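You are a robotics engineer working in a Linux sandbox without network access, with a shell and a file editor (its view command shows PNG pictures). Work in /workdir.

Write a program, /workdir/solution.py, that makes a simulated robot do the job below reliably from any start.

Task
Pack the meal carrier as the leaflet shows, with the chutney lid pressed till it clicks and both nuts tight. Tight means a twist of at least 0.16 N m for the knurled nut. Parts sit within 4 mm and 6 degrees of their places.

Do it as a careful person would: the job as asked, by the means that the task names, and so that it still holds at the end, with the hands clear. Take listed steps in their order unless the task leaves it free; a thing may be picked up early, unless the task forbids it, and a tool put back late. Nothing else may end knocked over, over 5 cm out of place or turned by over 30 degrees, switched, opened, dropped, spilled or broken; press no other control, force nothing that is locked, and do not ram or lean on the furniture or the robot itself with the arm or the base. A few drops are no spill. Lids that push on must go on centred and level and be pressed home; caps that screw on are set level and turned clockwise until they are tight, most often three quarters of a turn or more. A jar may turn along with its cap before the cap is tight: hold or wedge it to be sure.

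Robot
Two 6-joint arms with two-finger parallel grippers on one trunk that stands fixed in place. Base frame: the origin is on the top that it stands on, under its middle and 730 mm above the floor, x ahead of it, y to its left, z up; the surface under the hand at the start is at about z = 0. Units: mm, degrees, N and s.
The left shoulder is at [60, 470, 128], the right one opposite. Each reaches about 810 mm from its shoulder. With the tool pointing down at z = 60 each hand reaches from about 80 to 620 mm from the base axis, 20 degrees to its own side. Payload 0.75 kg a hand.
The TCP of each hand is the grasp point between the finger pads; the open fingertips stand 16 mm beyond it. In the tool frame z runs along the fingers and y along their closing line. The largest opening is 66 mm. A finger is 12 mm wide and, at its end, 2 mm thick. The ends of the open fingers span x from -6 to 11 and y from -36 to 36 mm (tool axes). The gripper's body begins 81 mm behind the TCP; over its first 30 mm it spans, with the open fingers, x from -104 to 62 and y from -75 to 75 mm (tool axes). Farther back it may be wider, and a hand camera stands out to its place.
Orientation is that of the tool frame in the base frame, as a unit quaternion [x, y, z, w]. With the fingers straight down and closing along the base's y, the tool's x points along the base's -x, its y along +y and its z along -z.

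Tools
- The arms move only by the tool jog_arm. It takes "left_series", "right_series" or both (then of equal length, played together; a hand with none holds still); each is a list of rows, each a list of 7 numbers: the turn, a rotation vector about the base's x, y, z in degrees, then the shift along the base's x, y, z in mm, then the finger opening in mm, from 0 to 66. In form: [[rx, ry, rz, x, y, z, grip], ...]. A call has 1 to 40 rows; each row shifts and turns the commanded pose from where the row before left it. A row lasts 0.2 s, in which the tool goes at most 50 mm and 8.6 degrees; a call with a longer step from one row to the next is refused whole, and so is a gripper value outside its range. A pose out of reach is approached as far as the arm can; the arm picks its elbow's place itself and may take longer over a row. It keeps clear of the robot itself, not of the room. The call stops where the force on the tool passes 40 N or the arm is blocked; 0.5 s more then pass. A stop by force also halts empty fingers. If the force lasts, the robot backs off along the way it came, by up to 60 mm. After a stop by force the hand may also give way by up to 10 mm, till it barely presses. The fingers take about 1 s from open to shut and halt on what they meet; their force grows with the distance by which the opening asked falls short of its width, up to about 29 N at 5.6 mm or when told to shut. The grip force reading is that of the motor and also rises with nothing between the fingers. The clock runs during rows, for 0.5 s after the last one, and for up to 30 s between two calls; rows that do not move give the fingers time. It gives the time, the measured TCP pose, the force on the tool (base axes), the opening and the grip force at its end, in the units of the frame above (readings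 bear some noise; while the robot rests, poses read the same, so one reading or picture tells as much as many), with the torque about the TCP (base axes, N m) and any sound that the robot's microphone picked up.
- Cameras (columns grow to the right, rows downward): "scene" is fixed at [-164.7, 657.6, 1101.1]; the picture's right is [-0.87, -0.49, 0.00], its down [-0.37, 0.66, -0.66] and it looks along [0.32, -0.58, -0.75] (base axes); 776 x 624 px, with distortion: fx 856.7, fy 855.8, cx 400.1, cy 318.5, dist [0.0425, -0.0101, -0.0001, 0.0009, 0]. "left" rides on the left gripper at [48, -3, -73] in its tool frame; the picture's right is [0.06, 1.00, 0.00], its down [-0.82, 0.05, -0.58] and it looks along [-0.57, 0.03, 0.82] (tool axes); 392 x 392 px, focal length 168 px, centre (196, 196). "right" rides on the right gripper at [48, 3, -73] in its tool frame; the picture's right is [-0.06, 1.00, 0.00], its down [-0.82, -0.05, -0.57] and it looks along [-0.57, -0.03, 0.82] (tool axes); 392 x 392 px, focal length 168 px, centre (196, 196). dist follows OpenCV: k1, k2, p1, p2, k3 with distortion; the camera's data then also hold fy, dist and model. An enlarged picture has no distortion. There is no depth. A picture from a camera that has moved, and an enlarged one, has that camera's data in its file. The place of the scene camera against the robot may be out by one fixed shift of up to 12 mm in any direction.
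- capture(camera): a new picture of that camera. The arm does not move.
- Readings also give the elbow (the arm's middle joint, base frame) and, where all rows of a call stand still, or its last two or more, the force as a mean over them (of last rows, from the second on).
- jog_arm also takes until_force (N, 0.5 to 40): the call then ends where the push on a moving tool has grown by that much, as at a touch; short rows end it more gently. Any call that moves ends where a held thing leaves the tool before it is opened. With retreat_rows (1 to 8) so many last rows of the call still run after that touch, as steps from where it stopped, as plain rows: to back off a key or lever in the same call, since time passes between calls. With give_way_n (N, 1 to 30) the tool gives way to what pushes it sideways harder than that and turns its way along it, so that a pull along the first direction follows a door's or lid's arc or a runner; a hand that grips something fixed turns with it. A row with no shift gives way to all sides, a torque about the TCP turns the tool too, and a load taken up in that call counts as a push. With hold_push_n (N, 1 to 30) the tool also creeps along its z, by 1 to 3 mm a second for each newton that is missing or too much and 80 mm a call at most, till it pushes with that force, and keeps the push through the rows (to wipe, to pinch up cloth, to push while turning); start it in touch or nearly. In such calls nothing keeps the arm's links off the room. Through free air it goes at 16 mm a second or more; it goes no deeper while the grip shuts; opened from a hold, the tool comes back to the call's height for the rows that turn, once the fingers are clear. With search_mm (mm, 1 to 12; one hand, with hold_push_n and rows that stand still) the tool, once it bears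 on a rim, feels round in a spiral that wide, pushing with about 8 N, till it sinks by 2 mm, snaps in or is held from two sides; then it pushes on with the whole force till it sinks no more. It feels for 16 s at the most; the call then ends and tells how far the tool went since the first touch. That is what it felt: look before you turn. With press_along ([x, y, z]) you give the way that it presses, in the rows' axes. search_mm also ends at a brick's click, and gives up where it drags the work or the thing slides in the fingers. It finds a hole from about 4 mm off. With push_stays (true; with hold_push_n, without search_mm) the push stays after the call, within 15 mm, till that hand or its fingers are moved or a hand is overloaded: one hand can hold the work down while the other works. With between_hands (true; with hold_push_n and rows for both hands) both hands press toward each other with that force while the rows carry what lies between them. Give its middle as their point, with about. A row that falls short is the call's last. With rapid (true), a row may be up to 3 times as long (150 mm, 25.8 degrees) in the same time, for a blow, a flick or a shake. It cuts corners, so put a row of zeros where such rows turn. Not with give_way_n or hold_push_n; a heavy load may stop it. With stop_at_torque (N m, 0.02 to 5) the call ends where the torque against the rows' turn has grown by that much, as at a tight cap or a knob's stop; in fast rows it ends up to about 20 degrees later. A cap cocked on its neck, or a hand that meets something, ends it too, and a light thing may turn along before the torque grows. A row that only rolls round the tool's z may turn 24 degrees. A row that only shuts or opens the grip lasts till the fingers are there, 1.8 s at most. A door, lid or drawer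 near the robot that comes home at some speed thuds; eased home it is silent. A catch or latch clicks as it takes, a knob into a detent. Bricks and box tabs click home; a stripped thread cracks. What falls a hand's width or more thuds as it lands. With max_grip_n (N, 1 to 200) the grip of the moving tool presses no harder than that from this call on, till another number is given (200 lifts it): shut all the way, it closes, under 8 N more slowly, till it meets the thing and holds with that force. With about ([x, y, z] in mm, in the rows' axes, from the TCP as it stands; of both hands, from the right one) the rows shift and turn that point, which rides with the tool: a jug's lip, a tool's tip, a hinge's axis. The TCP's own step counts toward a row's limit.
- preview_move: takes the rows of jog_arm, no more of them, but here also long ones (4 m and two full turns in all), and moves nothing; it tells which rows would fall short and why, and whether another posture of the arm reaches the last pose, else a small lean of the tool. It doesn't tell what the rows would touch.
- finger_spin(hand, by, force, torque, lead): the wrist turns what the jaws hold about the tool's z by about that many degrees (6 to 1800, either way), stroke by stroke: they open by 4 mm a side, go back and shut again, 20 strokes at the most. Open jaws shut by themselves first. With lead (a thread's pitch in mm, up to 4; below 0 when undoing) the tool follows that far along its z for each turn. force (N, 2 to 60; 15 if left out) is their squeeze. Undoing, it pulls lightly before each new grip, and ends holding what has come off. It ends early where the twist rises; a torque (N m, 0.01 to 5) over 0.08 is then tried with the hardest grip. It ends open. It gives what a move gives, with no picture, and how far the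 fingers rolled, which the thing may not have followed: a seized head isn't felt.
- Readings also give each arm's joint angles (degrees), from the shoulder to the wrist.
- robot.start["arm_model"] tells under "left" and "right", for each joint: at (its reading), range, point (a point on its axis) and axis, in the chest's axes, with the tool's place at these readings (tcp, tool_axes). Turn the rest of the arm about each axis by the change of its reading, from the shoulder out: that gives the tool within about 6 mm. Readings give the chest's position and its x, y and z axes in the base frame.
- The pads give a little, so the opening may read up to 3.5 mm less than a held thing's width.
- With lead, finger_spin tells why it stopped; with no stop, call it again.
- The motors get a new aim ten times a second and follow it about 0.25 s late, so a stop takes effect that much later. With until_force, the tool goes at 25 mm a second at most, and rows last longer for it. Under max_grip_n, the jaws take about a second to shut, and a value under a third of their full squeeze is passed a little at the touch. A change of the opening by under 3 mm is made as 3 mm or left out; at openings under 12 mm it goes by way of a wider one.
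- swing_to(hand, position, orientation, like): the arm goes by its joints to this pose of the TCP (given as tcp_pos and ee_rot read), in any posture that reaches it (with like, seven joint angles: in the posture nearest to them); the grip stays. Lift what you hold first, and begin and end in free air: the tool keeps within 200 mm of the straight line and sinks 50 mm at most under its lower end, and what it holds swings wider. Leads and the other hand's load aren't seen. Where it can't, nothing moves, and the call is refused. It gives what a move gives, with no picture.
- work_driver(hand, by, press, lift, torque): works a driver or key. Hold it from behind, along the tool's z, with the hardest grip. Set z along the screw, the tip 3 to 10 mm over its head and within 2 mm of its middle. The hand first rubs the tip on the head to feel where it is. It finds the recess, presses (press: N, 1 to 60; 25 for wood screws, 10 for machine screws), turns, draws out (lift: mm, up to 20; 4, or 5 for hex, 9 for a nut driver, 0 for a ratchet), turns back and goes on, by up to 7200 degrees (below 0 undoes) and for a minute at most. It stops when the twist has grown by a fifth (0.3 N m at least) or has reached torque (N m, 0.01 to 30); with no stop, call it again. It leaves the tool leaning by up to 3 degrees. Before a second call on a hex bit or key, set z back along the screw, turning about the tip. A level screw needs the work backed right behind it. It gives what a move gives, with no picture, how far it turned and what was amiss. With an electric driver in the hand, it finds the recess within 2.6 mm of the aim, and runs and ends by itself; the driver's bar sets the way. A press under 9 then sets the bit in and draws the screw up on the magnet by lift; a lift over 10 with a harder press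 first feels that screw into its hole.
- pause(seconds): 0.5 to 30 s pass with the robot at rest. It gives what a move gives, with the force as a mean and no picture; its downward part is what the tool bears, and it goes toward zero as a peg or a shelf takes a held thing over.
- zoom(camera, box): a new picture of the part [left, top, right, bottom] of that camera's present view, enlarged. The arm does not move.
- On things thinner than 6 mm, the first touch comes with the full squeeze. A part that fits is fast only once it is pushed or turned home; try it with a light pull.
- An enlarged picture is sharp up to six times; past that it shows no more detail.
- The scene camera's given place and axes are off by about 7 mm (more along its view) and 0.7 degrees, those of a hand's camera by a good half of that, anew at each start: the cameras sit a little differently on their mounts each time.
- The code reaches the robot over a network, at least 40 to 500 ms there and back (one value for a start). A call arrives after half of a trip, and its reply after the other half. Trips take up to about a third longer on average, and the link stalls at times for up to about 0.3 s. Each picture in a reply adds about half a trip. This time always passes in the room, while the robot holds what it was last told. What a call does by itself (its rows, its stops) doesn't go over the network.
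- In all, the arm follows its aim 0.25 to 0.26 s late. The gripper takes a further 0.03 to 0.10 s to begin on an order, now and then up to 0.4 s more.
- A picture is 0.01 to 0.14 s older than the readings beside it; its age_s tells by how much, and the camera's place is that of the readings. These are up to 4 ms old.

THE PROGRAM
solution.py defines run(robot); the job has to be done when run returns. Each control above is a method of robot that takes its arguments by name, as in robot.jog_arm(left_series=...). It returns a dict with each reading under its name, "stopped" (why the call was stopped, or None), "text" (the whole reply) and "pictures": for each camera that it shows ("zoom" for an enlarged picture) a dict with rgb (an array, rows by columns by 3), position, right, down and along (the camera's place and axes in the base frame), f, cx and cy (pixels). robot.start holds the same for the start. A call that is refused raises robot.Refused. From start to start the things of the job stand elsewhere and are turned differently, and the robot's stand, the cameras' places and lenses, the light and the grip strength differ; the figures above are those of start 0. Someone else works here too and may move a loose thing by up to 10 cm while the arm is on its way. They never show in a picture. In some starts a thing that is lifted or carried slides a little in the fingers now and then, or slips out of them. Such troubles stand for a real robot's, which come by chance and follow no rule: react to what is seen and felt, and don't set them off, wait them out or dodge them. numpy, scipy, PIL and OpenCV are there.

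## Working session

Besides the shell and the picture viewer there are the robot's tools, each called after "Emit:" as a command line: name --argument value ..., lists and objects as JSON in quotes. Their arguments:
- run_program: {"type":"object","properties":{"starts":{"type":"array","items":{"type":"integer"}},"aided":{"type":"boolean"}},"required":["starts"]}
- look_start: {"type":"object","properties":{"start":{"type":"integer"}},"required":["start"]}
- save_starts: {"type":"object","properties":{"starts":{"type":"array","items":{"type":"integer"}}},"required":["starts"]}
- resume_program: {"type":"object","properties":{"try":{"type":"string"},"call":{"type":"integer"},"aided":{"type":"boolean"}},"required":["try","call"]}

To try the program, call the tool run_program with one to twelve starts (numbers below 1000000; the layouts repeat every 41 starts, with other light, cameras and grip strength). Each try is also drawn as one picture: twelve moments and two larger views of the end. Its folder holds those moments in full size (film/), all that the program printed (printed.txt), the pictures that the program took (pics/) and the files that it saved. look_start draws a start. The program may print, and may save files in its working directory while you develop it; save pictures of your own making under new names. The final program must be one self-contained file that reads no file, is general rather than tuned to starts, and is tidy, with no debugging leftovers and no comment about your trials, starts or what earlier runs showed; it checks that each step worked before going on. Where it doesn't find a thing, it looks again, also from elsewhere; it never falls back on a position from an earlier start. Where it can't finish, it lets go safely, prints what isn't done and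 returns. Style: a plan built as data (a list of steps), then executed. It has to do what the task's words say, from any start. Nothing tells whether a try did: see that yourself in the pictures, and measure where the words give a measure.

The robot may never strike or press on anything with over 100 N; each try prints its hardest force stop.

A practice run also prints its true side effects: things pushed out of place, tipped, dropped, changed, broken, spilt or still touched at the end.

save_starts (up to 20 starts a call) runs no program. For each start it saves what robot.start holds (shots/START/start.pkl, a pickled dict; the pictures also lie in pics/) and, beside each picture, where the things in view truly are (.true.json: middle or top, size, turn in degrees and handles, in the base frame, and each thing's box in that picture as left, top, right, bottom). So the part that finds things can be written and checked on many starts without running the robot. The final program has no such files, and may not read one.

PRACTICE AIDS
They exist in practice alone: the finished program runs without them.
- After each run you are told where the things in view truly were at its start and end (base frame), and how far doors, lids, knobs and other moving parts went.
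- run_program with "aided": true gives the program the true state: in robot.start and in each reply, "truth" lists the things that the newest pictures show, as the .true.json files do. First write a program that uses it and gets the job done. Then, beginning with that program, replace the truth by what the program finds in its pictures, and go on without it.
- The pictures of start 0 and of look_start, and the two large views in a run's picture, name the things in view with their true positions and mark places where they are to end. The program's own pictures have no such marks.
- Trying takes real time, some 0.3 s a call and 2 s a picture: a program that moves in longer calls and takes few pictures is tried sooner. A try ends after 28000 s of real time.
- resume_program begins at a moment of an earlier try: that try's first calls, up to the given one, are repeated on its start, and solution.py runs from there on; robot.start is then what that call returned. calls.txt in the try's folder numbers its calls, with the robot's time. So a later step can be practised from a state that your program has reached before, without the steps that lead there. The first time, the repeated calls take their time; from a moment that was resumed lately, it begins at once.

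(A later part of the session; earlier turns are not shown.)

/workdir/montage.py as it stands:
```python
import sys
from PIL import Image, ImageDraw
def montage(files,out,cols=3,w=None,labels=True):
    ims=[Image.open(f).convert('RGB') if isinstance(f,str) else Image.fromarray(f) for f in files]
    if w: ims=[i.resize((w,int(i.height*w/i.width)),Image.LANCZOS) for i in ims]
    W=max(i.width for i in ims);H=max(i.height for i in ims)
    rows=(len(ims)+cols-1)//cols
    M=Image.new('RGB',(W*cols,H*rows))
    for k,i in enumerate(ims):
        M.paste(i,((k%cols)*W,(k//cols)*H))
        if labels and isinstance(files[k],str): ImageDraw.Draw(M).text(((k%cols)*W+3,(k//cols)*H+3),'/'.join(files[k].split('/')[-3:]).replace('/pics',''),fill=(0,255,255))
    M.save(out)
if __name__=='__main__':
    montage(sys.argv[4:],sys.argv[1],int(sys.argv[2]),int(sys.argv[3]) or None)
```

View /tmp/m.png

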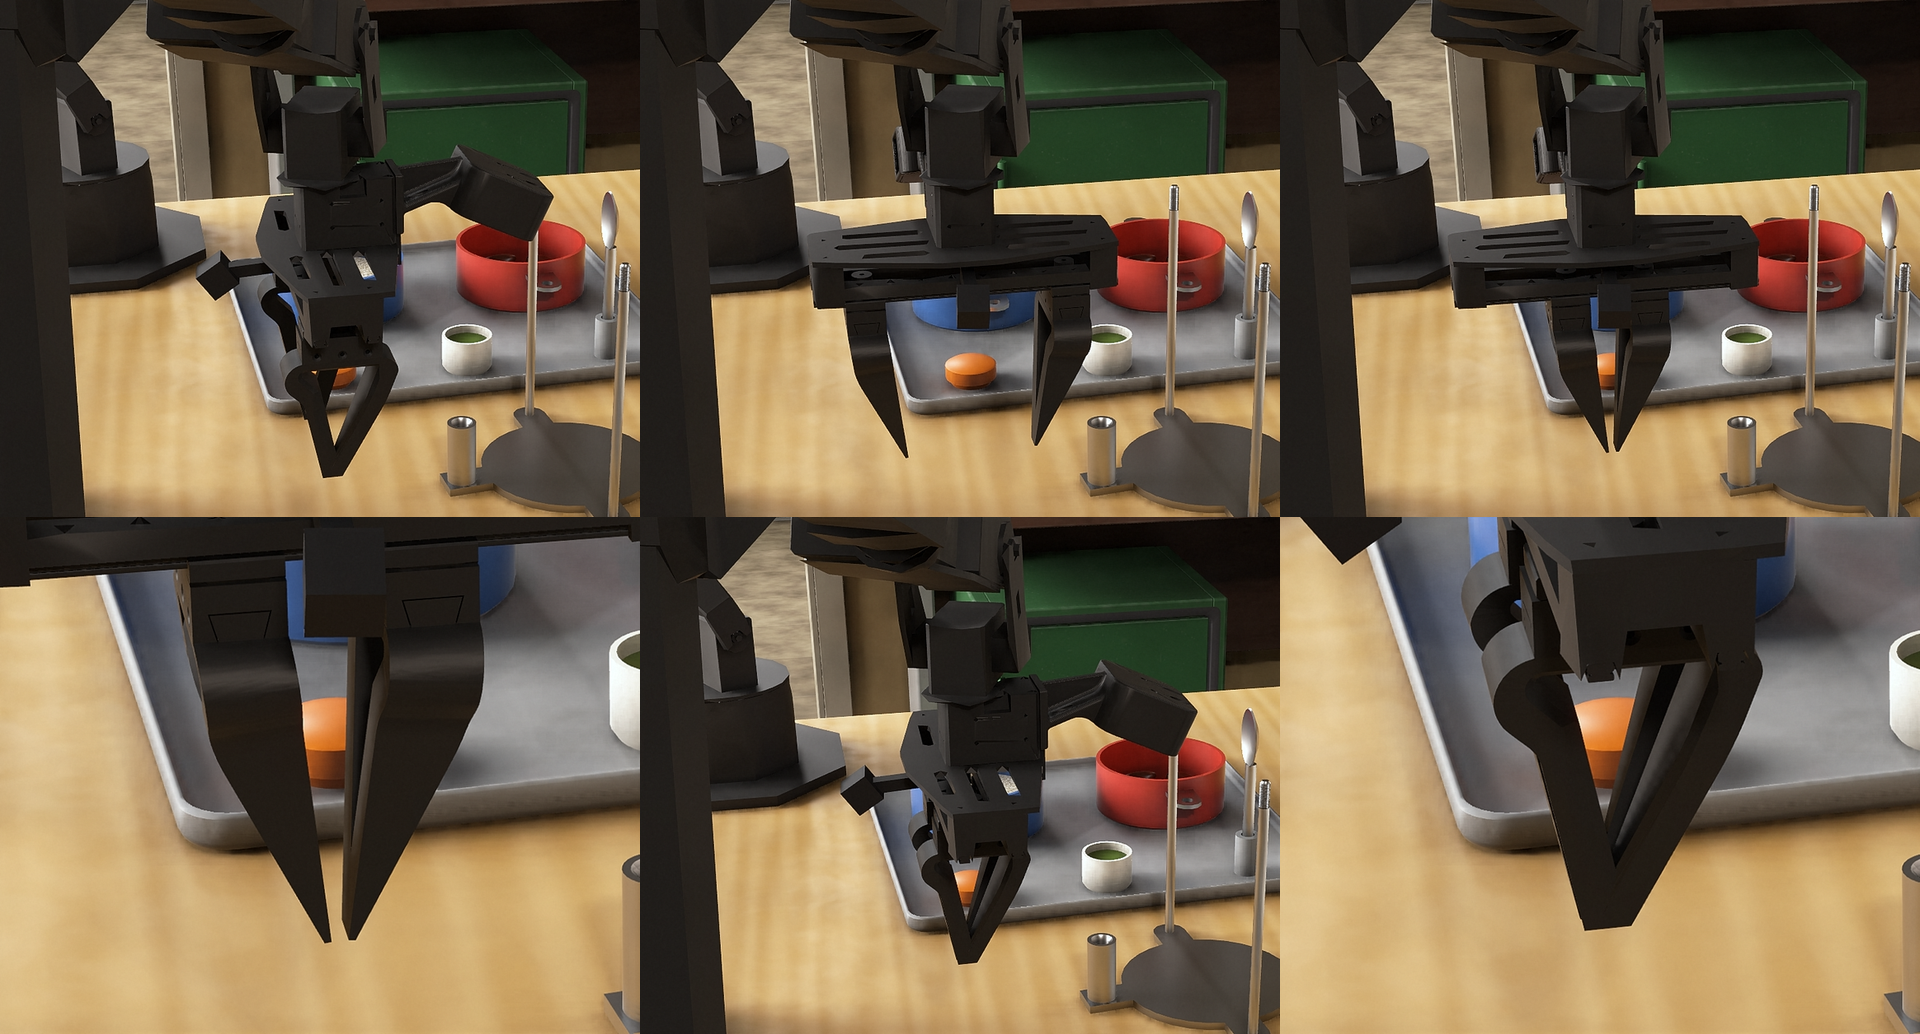

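View /tmp/m2.png

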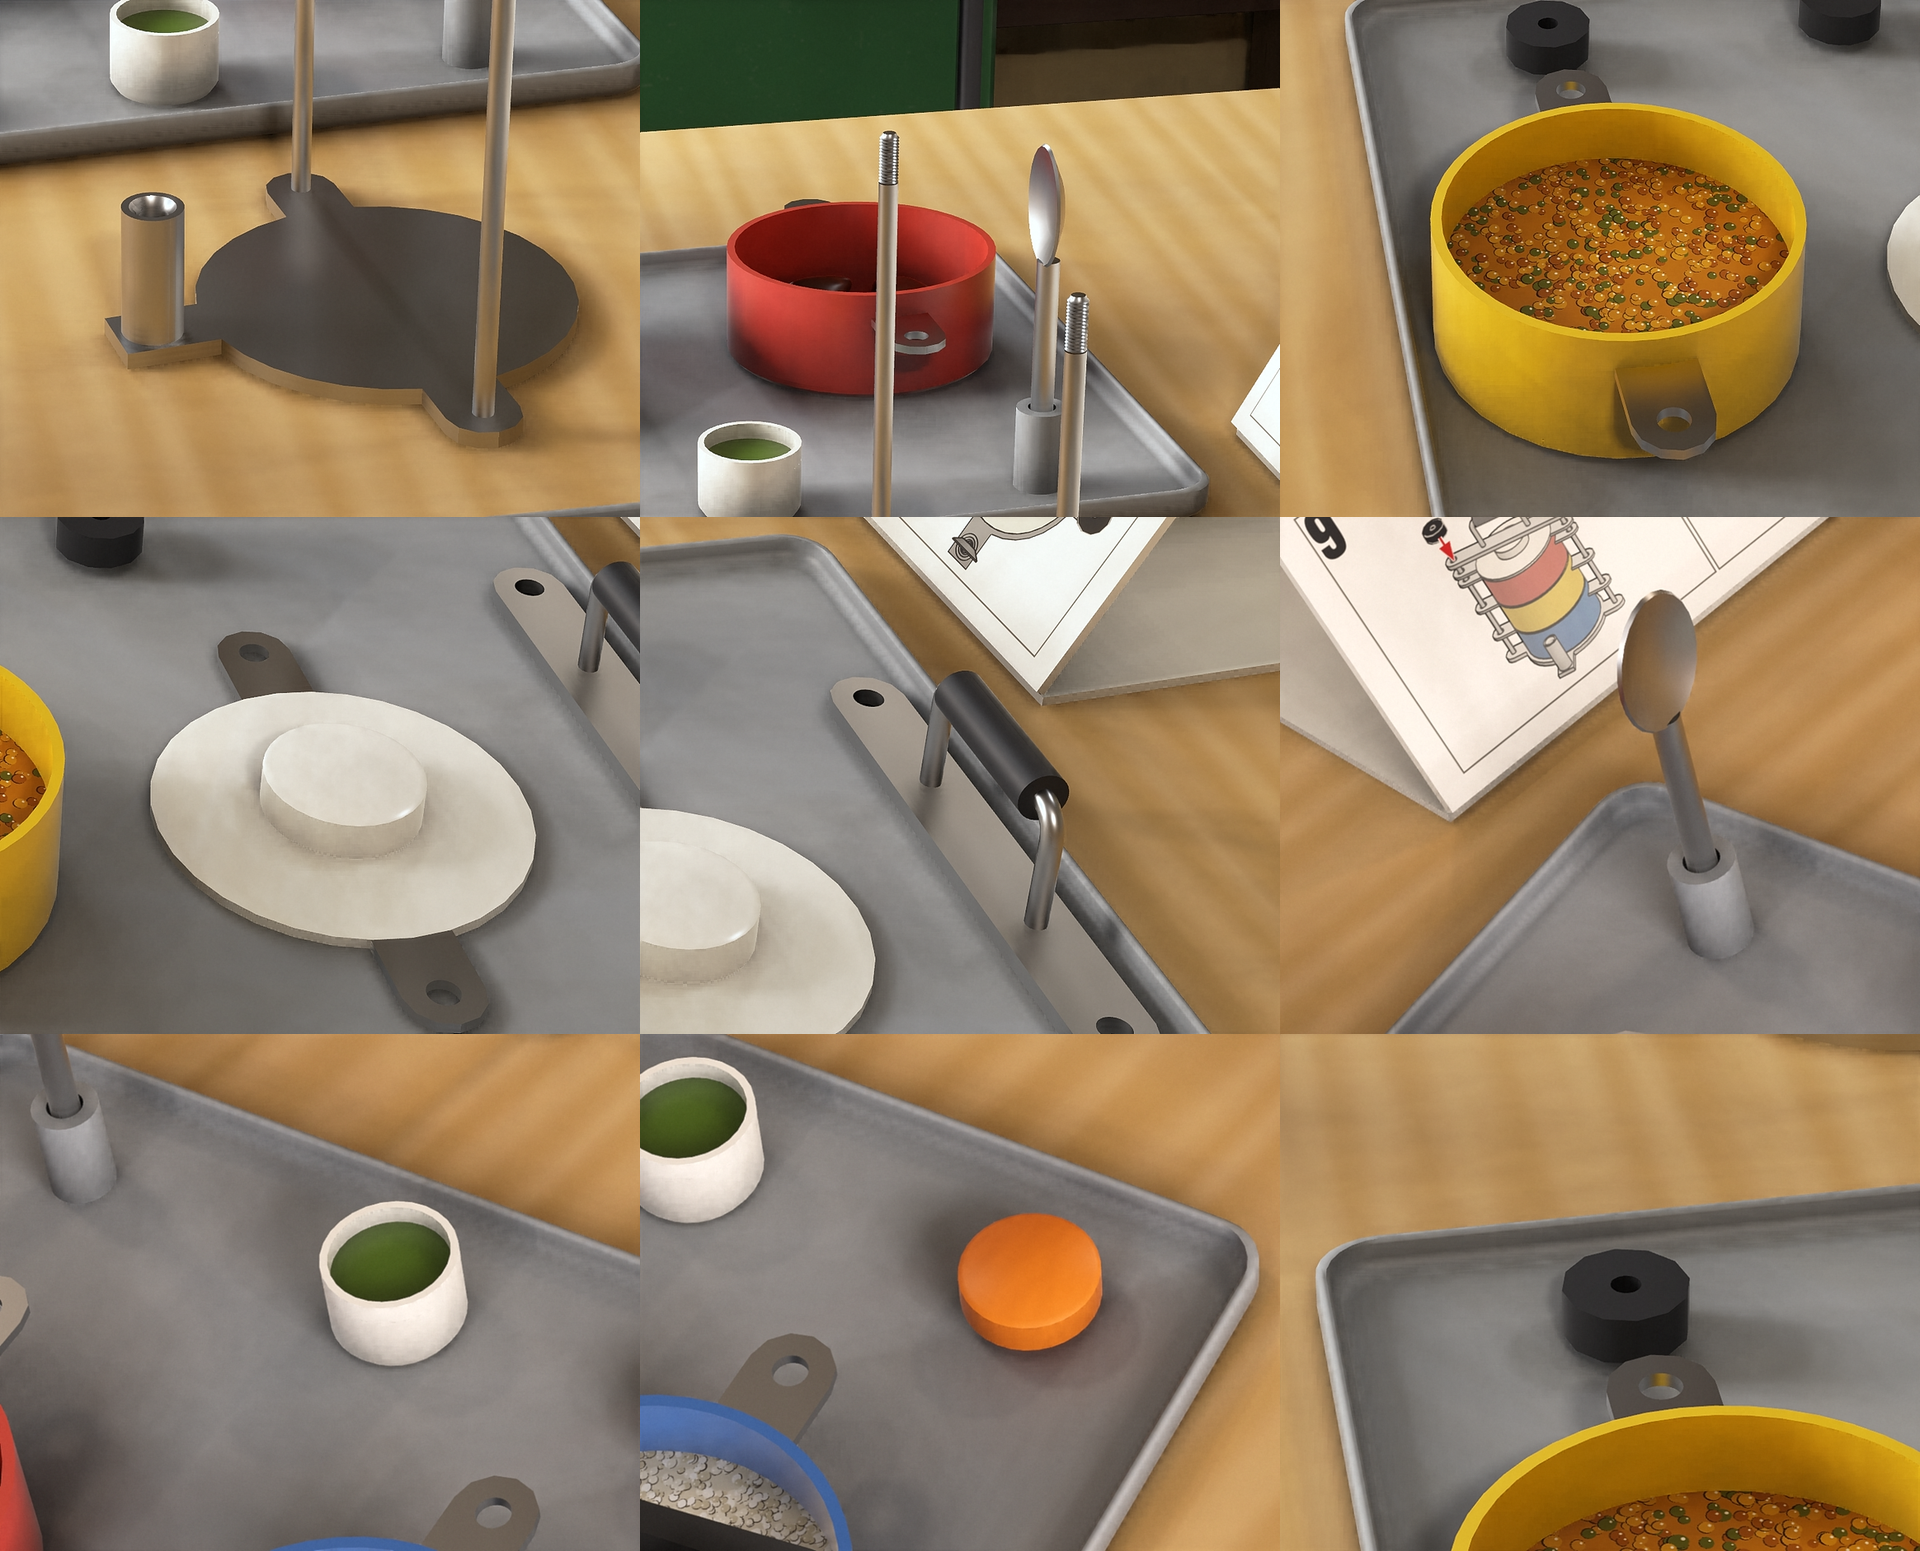

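```bash
cd /workdir
cat > dev/geo.py <<'EOF'
import numpy as np, cv2
from scipy.spatial.transform import Rotation as Rot
from scipy.ndimage import gaussian_filter1d
def pose(R=np.eye(3), p=(0,0,0)):
    T=np.eye(4);T[:3,:3]=R;T[:3,3]=p;return T
def turn(axis,deg):
    a=np.array(axis,float);return Rot.from_rotvec(a/np.linalg.norm(a)*np.radians(deg)).as_matrix()
def apply(T,P): return P@T[:3,:3].T+T[:3,3]
inv=np.linalg.inv
class Solid:
    """upright prism: stadium from a to b of radius r (square: cut flat), with a bore, z0..z1"""
    def __init__(s,name,a,r,z0,z1,bore=0,b=None,holes=(),square=False,T=None,ends=(1,1),hides=True):
        s.name=name;s.a=np.array(a,float);s.b=s.a if b is None else np.array(b,float);s.r=r;s.z0=z0;s.z1=z1;s.bore=bore
        s.holes=holes;s.square=square;s.T=np.eye(4) if T is None else T;s.ends=ends;s.hides=hides
    def edges(s,eye,step):
        eye=apply(inv(s.T),eye);out=[]
        def arc(c,r,z,a0,a1,tag,sg=1):
            n=max(int(round(8*(a1-a0)/np.pi)),int((a1-a0)*round(r)/step));t=a0+(np.arange(n)+.5)/n*(a1-a0)
            N=np.c_[np.cos(t),np.sin(t),0*t]
            out.append((np.r_[c,z]+r*N,np.c_[-N[:,1],N[:,0],0*t],sg*N,tag))
        def line(p,q,N,tag):
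            p=np.array(p,float);q=np.array(q,float);L=np.linalg.norm(q-p);n=max(2,int(round(L)/step))
            t=(np.arange(n)+.5)/n
            out.append((p+t[:,None]*(q-p),np.tile((q-p)/L,(n,1)),np.tile(N,(n,1)),tag))
        def sides(c,r,tag):
            v=eye[:2]-c;d=np.linalg.norm(v)
            if d<=r: return
            for sg in (1,-1):
                t=np.arctan2(v[1],v[0])+sg*np.arccos(r/d);N=np.array([np.cos(t),np.sin(t),0]);p=c+r*N[:2]
                line(np.r_[p,s.z0],np.r_[p,s.z1],N,tag)
        d=s.b-s.a;L=np.linalg.norm(d)
        for z,on,tag in((s.z0,s.ends[0],'foot'),(s.z1,s.ends[1],'top')):
            if not on: continue
            if L==0: arc(s.a,s.r,z,0,2*np.pi,tag)
            else:
                u=d/L;w=np.array([-u[1],u[0]]);t=np.arctan2(u[1],u[0])
                for sg in(1,-1):
                    line(np.r_[s.a+sg*w*s.r,z],np.r_[s.b+sg*w*s.r,z],np.r_[sg*w,0],tag)
                    e=s.b if sg>0 else s.a
                    if s.square: line(np.r_[e+w*s.r,z],np.r_[e-w*s.r,z],np.r_[sg*u,0],tag)
                    else: arc(e,s.r,z,t-sg*np.pi/2,t-sg*np.pi/2+np.pi,tag)
            if s.bore: arc(s.a,s.bore,z,0,2*np.pi,'bore'+tag,-1)
            for c,r in s.holes: arc(np.array(c,float),r,z,0,2*np.pi,'hole'+tag,-1)
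        if L==0: sides(s.a,s.r,'side')
        P,T,N=[np.vstack([o[k] for o in out]) if out else np.zeros((0,3)) for k in range(3)]
        tag=[s.name+'.'+o[3] for o in out for _ in o[0]]
        return apply(s.T,P),T@s.T[:3,:3].T,N@s.T[:3,:3].T,tag
    def blocks(s,P,eye,eps=.15):
        Ti=inv(s.T);P=apply(Ti,P);D=apply(Ti,eye)-P
        dz=np.where(abs(D[:,2])<1e-9,1e-9,D[:,2]);ta=(s.z0+eps-P[:,2])/dz;tb=(s.z1-eps-P[:,2])/dz
        t0=np.clip(np.minimum(ta,tb),0,1);t1=np.clip(np.maximum(ta,tb),0,1)
        A=P[:,:2]+t0[:,None]*D[:,:2];B=P[:,:2]+t1[:,None]*D[:,:2]
        d=s.b-s.a;L=np.linalg.norm(d);nrm=lambda v:np.linalg.norm(v,axis=-1)
        if L==0:
            E=B-A;k=np.clip(((s.a-A)*E).sum(1)/np.maximum((E*E).sum(1),1e-9),0,1)
            hit=(nrm(A+k[:,None]*E-s.a)<s.r-eps)&(np.maximum(nrm(A-s.a),nrm(B-s.a))>s.bore+eps*(s.bore>0))
        else:
            Q=A[None]+np.linspace(0,1,5)[:,None,None]*(B-A)[None]-s.a;u=d/L;k=Q@u;w=Q@[-u[1],u[0]]
            ins=((abs(w)<s.r-eps)&(k>eps)&(k<L-eps)) if s.square else np.hypot(w,k-np.clip(k,0,L))<s.r-eps
            for c,r in s.holes: ins&=nrm(Q+s.a-c)>r+eps
            hit=ins.any(0)
        return hit&(t1>t0)
G0=dict(span=72,plate=4,disc=54,tab=11,rod=3,rodtop=167,tubey=72,tube=8.5,tubetop=40,tubebore=6,tabw=11,taby=85,
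 R=52.5,Ri=49.5,H=42,ear0=28,ear1=31,earw=11,hole=4.8,
 lidR=52,lidt=3,knob=22,knobtop=16,lear0=0,lear1=3,learw=11,lhole=4.8,
 st=4,sw=11,shole=4.5,gr=7,gz=40,gl=25,postx=35,post=3.5,
 potR=18.5,potRi=16.3,potH=26,cR=18,c0=5,c1=15,nutR=13.8,nutH=15,nuth=3,ringR=23,ringRi=20,ringH=14)
def models(g):
    S=g['span'];ends=[(-S,0),(S,0)]
    M={}
    M['frame']=[Solid('disc',(0,0),g['disc'],0,g['plate']),Solid('tab',ends[0],g['tab'],0,g['plate'],b=ends[1]),
      Solid('tongue',(0,0),g['tabw'],0,g['plate'],b=(0,-g['taby']),square=True),
      Solid('tube',(0,-g['tubey']),g['tube'],g['plate'],g['tubetop'],bore=g['tubebore'])]+[Solid('rod',e,g['rod'],g['plate'],g['rodtop']) for e in ends]
    def ears(z0,z1,w,h,r0): return [Solid('ear',(sg*r0,0),w,z0,z1,b=(sg*S,0),holes=[((sg*S,0),h)]) for sg in(1,-1)]
    M['tin']=[Solid('wall',(0,0),g['R'],0,g['H'],bore=g['Ri']),Solid('food',(0,0),g['Ri']+1,0,25,ends=(0,0))]+ears(g['ear0'],g['ear1'],g['earw'],g['hole'],60.6)
    M['date']=[Solid('wall',(0,0),g['R'],0,g['H'],bore=g['Ri']),Solid('ring',(0,0),g['ringR'],0,g['ringH'],bore=g['ringRi'],ends=(0,1)),Solid('food',(0,0),g['Ri']+1,0,3,ends=(0,0))]+ears(g['ear0'],g['ear1'],g['earw'],g['hole'],60.6)
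    M['lid']=[Solid('disc',(0,0),g['lidR'],0,g['lidt']),Solid('knob',(0,0),g['knob'],g['lidt'],g['knobtop'])]+ears(g['lear0'],g['lear1'],g['learw'],g['lhole'],40)
    M['handle']=[Solid('strap',ends[0],g['sw'],0,g['st'],b=ends[1],holes=[(e,g['shole']) for e in ends]),
      Solid('grip',(0,0),g['gr'],-g['gl'],g['gl'],T=pose(turn((0,1,0),90),(0,0,g['gz'])))]+[Solid('post',(sg*g['postx'],0),g['post'],g['st'],32,ends=(1,0)) for sg in(1,-1)]
    M['pot']=[Solid('wall',(0,0),g['potR'],0,g['potH'],bore=g['potRi']),Solid('food',(0,0),17,0,19,ends=(0,0))]
    M['cap']=[Solid('cap',(0,0),g['cR'],g['c0'],g['c1'])]
    M['nut']=[Solid('nut',(0,0),g['nutR'],0,g['nutH'],bore=g['nuth'])]
    return M
def cam_pose(pic): return pose(Rot.from_matrix(np.c_[pic['right'],pic['down'],pic['along']]).as_matrix(),pic['position'])
def project(pic,C,X):
    v=apply(inv(C),X);return v[:,:2]/v[:,2:]*pic['f']+[pic['cx'],pic['cy']],v[:,2]
def sample(solids,eye,step):
    E=[s.edges(eye,step) for s in solids]
    P,T,N=[np.vstack([e[k] for e in E]) for k in range(3)];tag=np.array(sum([e[3] for e in E],[]))
    return P,T,N,tag
def visible(solids,P,eye):
    v=np.ones(len(P),bool)
    for s in solids: v&=~s.blocks(P,eye)
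    return v
def profiles(rgb,uv,n,S,along=2):
    s=np.arange(-S-1,S+1.01,.5);t=np.c_[-n[:,1],n[:,0]];acc=0
    img=np.sqrt(rgb.astype(np.float32)+4)*16
    for k in np.linspace(-along,along,5):
        q=uv[:,None]+s[None,:,None]*n[:,None]+k*t[:,None]-.5
        acc=acc+cv2.remap(img,q[...,0].astype(np.float32),q[...,1].astype(np.float32),cv2.INTER_LINEAR,borderMode=cv2.BORDER_REPLICATE)
    g=gaussian_filter1d(acc/5,1.2,axis=1,order=1)*2
    return s[2:-2],np.linalg.norm(g,axis=2)[:,2:-2]
def overlay(pic,C,items,scale=1):
    im=cv2.resize(pic['rgb'],None,fx=scale,fy=scale,interpolation=cv2.INTER_CUBIC)
    for solids,T in items:
        eye=apply(inv(T),C[:3,3]);P,_,_,tag=sample(solids,eye,2);P=P[visible(solids,P,eye)]
        uv,z=project(pic,C,apply(T,P))
        for u in uv[z>5]:
            if abs(u).max()<5000: cv2.circle(im,(int((u[0]*scale-.5)*16),int((u[1]*scale-.5)*16)),12,(0,255,0),-1,cv2.LINE_AA,4)
    return im
EOF
cat > dev/fitgeo.py <<'EOF'
import sys,pickle;sys.path[:0]=['dev','.']
from geo import *
from montage import montage
from scipy.optimize import least_squares
KIND={'fbase':'frame','ftop':'frame','rice meal tin':'tin','lentil meal tin':'tin','date meal tin':'date','meal carrier lid':'lid','carrying handle':'handle','chutney pot':'pot','chutney lid':'cap','knurled nut':'nut'}
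def true_pose(t):
    R=turn((0,0,1),t['yaw']);c=np.array(t['centre']);c[2]=t['foot_top_z'][0]
    if 'frame' in t['name']: c=c+R@[0,15.5,0]
    return pose(R,c)
def twist(d,T):
    return pose(Rot.from_rotvec(d[:3]).as_matrix()@T[:3,:3],T[:3,3]+d[3:])
g=dict(G0);M=models(g)
obs=[];cams={};objs={}
for s in (13,14,18):
    L=pickle.load(open(f'runs/005_start{s}/exp3.pkl','rb'))
    C=cam_pose(L[1]['pic']);cams[s]=C
    for e in L:
        if e['tag'] not in KIND: continue
        nm='meal carrier frame' if e['tag'][0]=='f' else e['tag']
        ts=[t for t in L[0]['truth'] if t['name']==nm]
        if not ts: continue
        h,w=e['pic']['rgb'].shape[:2]
        t=min(ts,key=lambda t:np.linalg.norm(project(e['pic'],C,np.array([t['centre']]))[0]-[w/2,h/2]))
        key=(s,nm,tuple(t['centre']));objs[key]=true_pose(t);obs.append((s,key,KIND[e['tag']],e['pic']))
# coarse: 2D shift per picture, then camera fit
for s in cams:
    A=[];B=[]
    for s_,key,kind,pic in obs:
        if s_!=s or kind in('frame','nut','handle'): continue
        T=objs[key];C=cams[s];eye=apply(inv(T),C[:3,3]);P,Tg,N,tag=sample(M[kind],eye,1);v=visible(M[kind],P,eye)
        uv,_=project(pic,C,apply(T,P[v]));img=cv2.GaussianBlur(pic['rgb'].astype(np.float32),(0,0),3)
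        mag=np.sqrt((cv2.Sobel(img,-1,1,0)**2+cv2.Sobel(img,-1,0,1)**2).sum(2));mag=np.minimum(mag,40)
        best=max((cv2.remap(mag,(uv[:,:1]+dx).astype(np.float32),(uv[:,1:]+dy).astype(np.float32),1).sum(),dx,dy) for dx in range(-150,151,3) for dy in range(-150,151,3))
        X=T[:3,3]+[0,0,15];A.append((pic,X,project(pic,C,X[None])[0][0]+best[1:]))
    f=lambda d:np.r_[np.concatenate([project(p,twist(d,cams[s]),X[None])[0][0]-u for p,X,u in A]),d[:3]*50,d[3:]/10]
    r=least_squares(f,np.zeros(6),loss='cauchy',f_scale=4,x_scale=[.01]*3+[10]*3);print(s,r.x,np.round(r.fun[:-6]));cams[s]=twist(r.x,cams[s])
pickle.dump((obs,cams,objs),open('/tmp/geo0.pkl','wb'))
montage([overlay(p,cams[s],[(M[k],objs[key])]) for s,key,k,p in obs if s==14],'/tmp/m.png',4,480)
EOF
python3 dev/fitgeo.py
```

```text
13 [-4.33265499e-03 -6.96986576e-03  1.58185907e-03 -1.68228661e+00
  7.60538033e+00 -6.31897830e-01] [-1.  0. -0.  1.  0. -1.  3.  0. -0. -1. -0.  1.]
14 [-1.29636823e-03  6.99288451e-03  4.60235113e-03  2.92161251e+00
  6.36000903e+00  2.22673069e+00] [-0.  0. -0.  9. -1.  0.  2.  1. -0. -1. -0. -3.]
18 [ 7.10972039e-04 -2.63658994e-03  6.36540803e-03  4.18173510e+00
  1.29591623e+01  6.14467400e+00] [ 6. -3.  1.  1. -0.  1. -3.  1. -0. -1. -0. -0.]
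```

View /tmp/m.png

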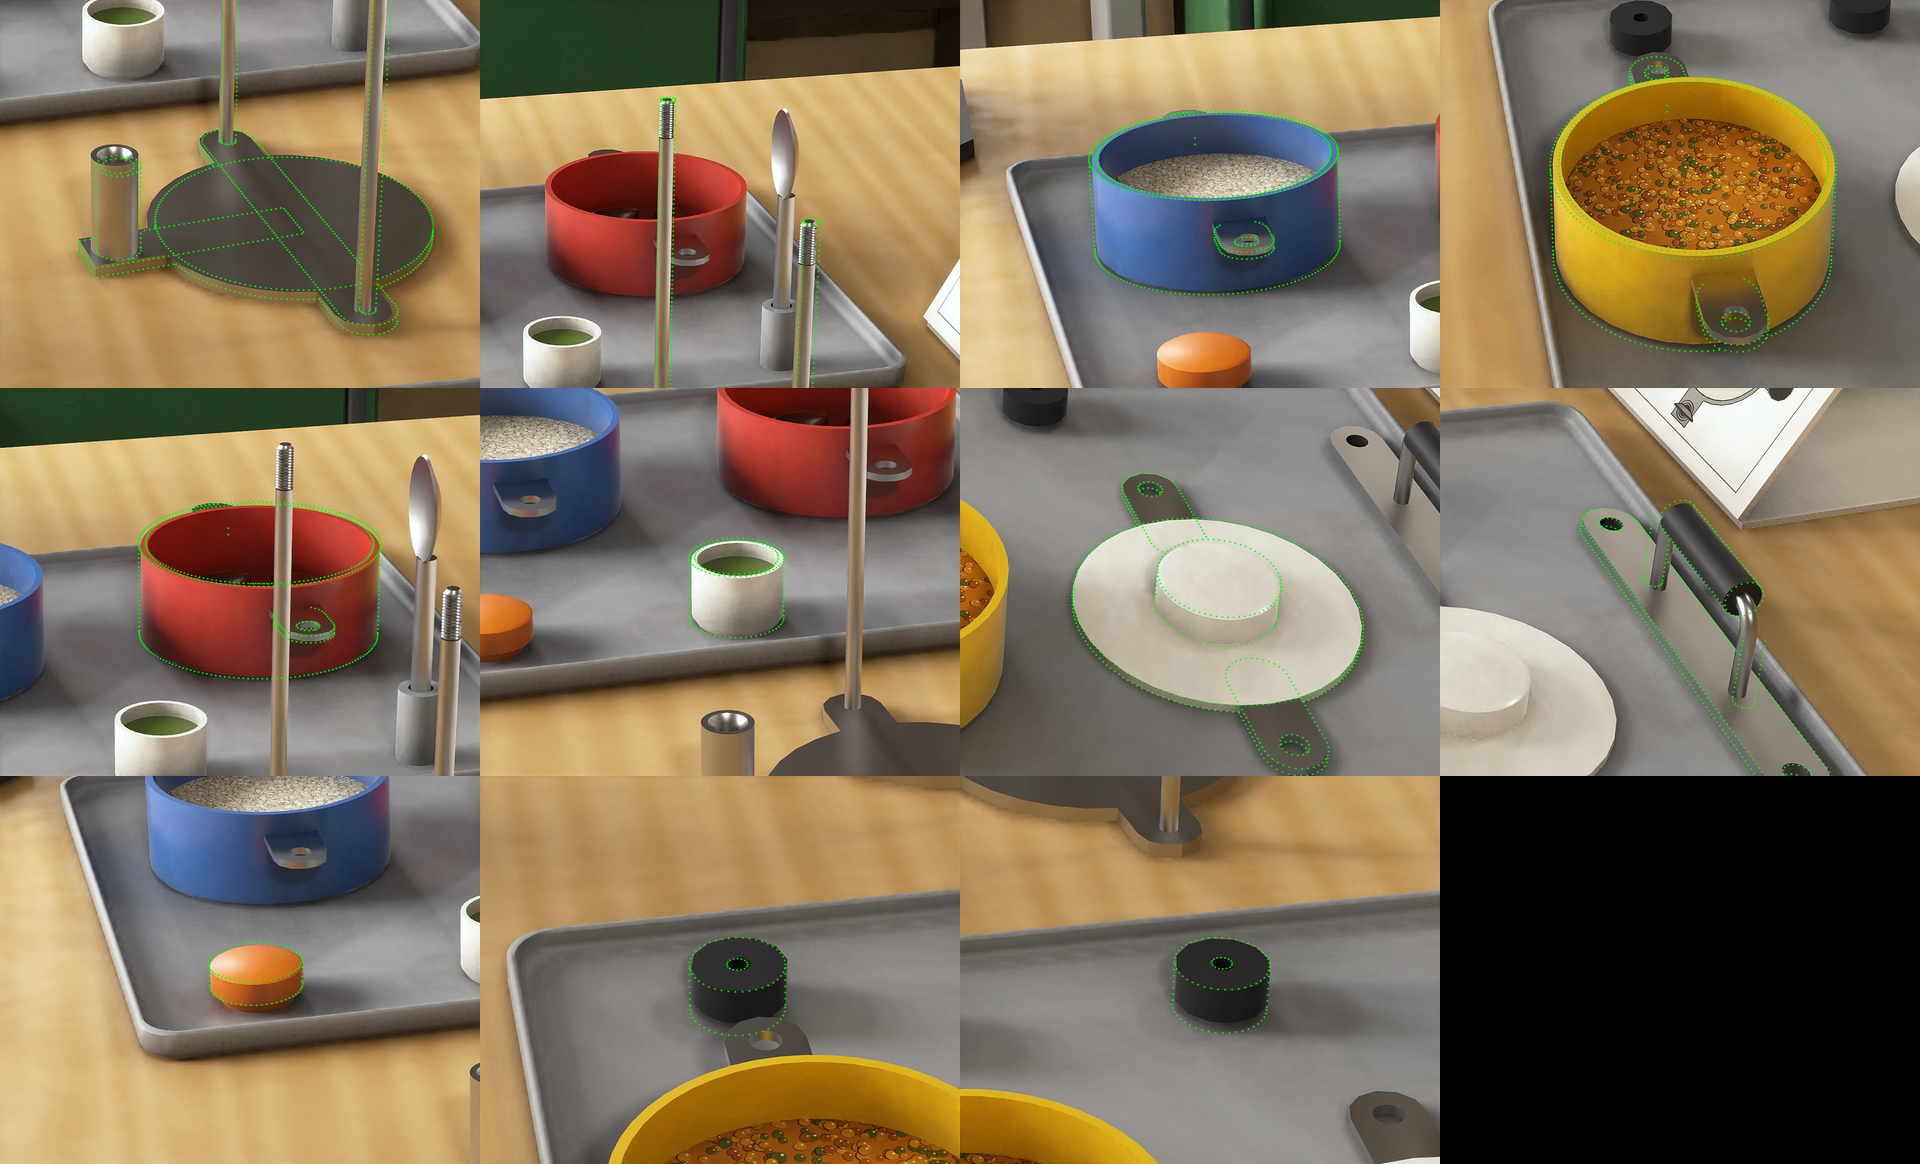

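```bash
cd /workdir; python3 - <<'EOF'
s=open('dev/geo.py').read()
s=s.replace('''    tag=np.array(sum([e[3] for e in E],[]))''','XX')
s=s.replace('''def visible(solids,P,eye):''','''def exposed(solids,P,N):
    v=np.ones(len(P),bool)
    for s in solids:
        for dz in(.5,-.5):
            pass
        Q=apply(inv(s.T),P+.6*N);d=s.b-s.a;L=np.linalg.norm(d);u=d/L if L else np.array([1.,0]);k=(Q[:,:2]-s.a)@u;w=(Q[:,:2]-s.a)@[-u[1],u[0]]
        r=np.hypot(w,k-np.clip(k,0,L))
        ins=((abs(w)<s.r)&(k>0)&(k<L)) if s.square else (r<s.r)&(r>=s.bore)
        for c,h in s.holes: ins&=np.linalg.norm(Q[:,:2]-c,axis=1)>h
        v&=~(ins&(Q[:,2]>s.z0-.01)&(Q[:,2]<s.z1+.01))
    return v
def visible(solids,P,eye):''')
s=s.replace("P,_,_,tag=sample(solids,eye,2);P=P[visible(solids,P,eye)]","P,_,N,tag=sample(solids,eye,2);P=P[visible(solids,P,eye)&exposed(solids,P,N)]")
s=s.replace("disc=54","disc=55").replace("tubetop=40","tubetop=44").replace("taby=85","taby=84").replace("nutH=15","nutH=15,nut0=3,H0=2").replace("g['nutR'],0,","g['nutR'],g['nut0'],").replace("g['R'],0,","g['R'],g['H0'],").replace("postx=35","postx=33")
open('dev/geo.py','w').write(s)
EOF
cat > dev/fitgeo2.py <<'EOF'
import sys,pickle;sys.path[:0]=['dev','.']
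from geo import *
from montage import montage
def twist(d,T,c=None):
    R=Rot.from_rotvec(d[:3]).as_matrix();return pose(R@T[:3,:3],T[:3,3]+d[3:])
obs,cams,objs=pickle.load(open('/tmp/geo0.pkl','rb'))
for k in objs:
    if 'frame' in k[1]: objs[k]=objs[k]@pose(p=(0,-1,0))
o0={k:v.copy() for k,v in objs.items()}
g=dict(G0);names=list(g);ck=list(cams);ok=list(objs)
n=len(names)+6*len(ck)+3*len(ok)
for it,S in enumerate([14,10,8,6,4,4,3,3]):
    M=models(g);Ms=[models({**g,k:g[k]+1e-4}) for k in names]
    H=np.zeros((n,n));b=np.zeros(n);stats={}
    for s,key,kind,pic in obs:
        T=objs[key];C=cams[s];eye=apply(inv(T),C[:3,3]);P,Tg,N,tag=sample(M[kind],eye,1.0)
        v=visible(M[kind],P,eye)&exposed(M[kind],P,N);X=apply(T,P);uv,z=project(pic,C,X);h,w=pic['rgb'].shape[:2]
        v&=(uv>15).all(1)&(uv<[w-15,h-15]).all(1)
        if v.sum()<10: continue
        t=project(pic,C,apply(T,P+.01*Tg))[0]-uv;t/=np.linalg.norm(t,axis=1)[:,None];nn=np.c_[-t[:,1],t[:,0]]
        gr=np.stack([((project(pic,C,X+1e-3*e)[0]-uv)*nn).sum(1)/1e-3 for e in np.eye(3)],1)
        J=np.zeros((len(P),n))
        for j,m in enumerate(Ms):
            P2=sample(m[kind],eye,1.0)[0]
            if len(P2)==len(P): J[:,j]=(((P2-P)@T[:3,:3].T)*gr).sum(1)/1e-4
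        j=len(names)+6*ck.index(s);J[:,j:j+3]=-np.cross(X-C[:3,3],gr);J[:,j+3:j+6]=-gr
        j=len(names)+6*len(ck)+3*ok.index(key);J[:,j]=np.cross(X-T[:3,3],gr)[:,2];J[:,j+1:j+3]=gr[:,:2]
        ss,r=profiles(pic['rgb'],uv[v],nn[v],S+2)
        pk=(r[:,1:-1]>=r[:,:-2])&(r[:,1:-1]>r[:,2:]);sc=np.where(pk,np.minimum(r[:,1:-1],10),0)*np.exp(-.5*(ss[1:-1]/(S/2))**2)
        k=sc.argmax(1)+1;i=np.arange(len(k));a,c,e=r[i,k-1],r[i,k],r[i,k+1];d=ss[k]+.25*(a-e)/np.minimum(a-2*c+e,-1e-6)
        wt=np.clip((c-2)/6,0,1)*(sc.max(1)>0)/(1+(d/(S/3))**2)**2;d=np.where(wt>0,d,0)
        J=J[v];H+=J.T@(wt[:,None]*J);b+=J.T@(wt*d)
    for j,k in enumerate(names): H[j,j]+=1;b[j]+=G0[k]-g[k]
    for i,k in enumerate(ok):
        j=len(names)+6*len(ck)+3*i;pw=np.array([1/.005**2,1/.3**2,1/.3**2])*(30 if 'frame' not in k[1] else 1);H[j:j+3,j:j+3]+=np.diag(pw)
        b[j:j+3]+=pw*np.r_[Rot.from_matrix(o0[k][:3,:3]@objs[k][:3,:3].T).as_rotvec()[2],(o0[k]-objs[k])[:2,3]]
    d=np.linalg.solve(H+1e-6*np.eye(n),b)
    for j,k in enumerate(names): g[k]+=d[j]
    for i,k in enumerate(ck): cams[k]=twist(d[len(names)+6*i:][:6],cams[k])
    for i,k in enumerate(ok): e=d[len(names)+6*len(ck)+3*i:][:3];objs[k]=twist(np.r_[0,0,e,0],objs[k])
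print({k:round(float(v),2) for k,v in g.items()})
M=models(g)
for k in ok:
    if 'frame' in k[1]: print(k,(inv(objs[k])@np.r_[k[2],1])[:2])
montage([overlay(p,cams[s],[(M[k],objs[key])]) for s,key,k,p in obs if (s==14 and k in('frame','handle','lid')) or (s==13 and k in('date','frame','handle')) or (s==18 and k in('cap',))][:9],'/tmp/m.png',3,600)
EOF
python3 dev/fitgeo2.py
```

```text
{'span': 71.93, 'plate': 5.02, 'disc': 55.82, 'tab': 10.96, 'rod': 3.01, 'rodtop': 167.47, 'tubey': 71.6, 'tube': 8.5, 'tubetop': 44.84, 'tubebore': 6.64, 'tabw': 11.03, 'taby': 82.97, 'R': 52.5, 'Ri': 48.88, 'H': 42.02, 'ear0': 30.05, 'ear1': 32.91, 'earw': 10.95, 'hole': 4.41, 'lidR': 51.89, 'lidt': 2.86, 'knob': 21.96, 'knobtop': 14.83, 'lear0': -0.22, 'lear1': 2.87, 'learw': 10.97, 'lhole': 4.42, 'st': 5.14, 'sw': 11.01, 'shole': 4.5, 'gr': 6.89, 'gz': 40.06, 'gl': 23.99, 'postx': 31.2, 'post': 2.86, 'potR': 18.5, 'potRi': 15.83, 'potH': 25.99, 'cR': 17.97, 'c0': 5.06, 'c1': 14.1, 'nutR': 13.65, 'nutH': 15.02, 'nut0': 3.93, 'H0': 2.5, 'nuth': 3.25, 'ringR': 22.47, 'ringRi': 19.54, 'ringH': 14.56}
(13, 'meal carrier frame', (362.0, -55.0, 84.0)) [  0.37979483 -13.04402537]
(14, 'meal carrier frame', (350.0, -2.0, 84.0)) [  0.36534901 -13.76685105]
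(18, 'meal carrier frame', (376.0, -69.0, 84.0)) [ -0.3826537  -13.51144963]
```

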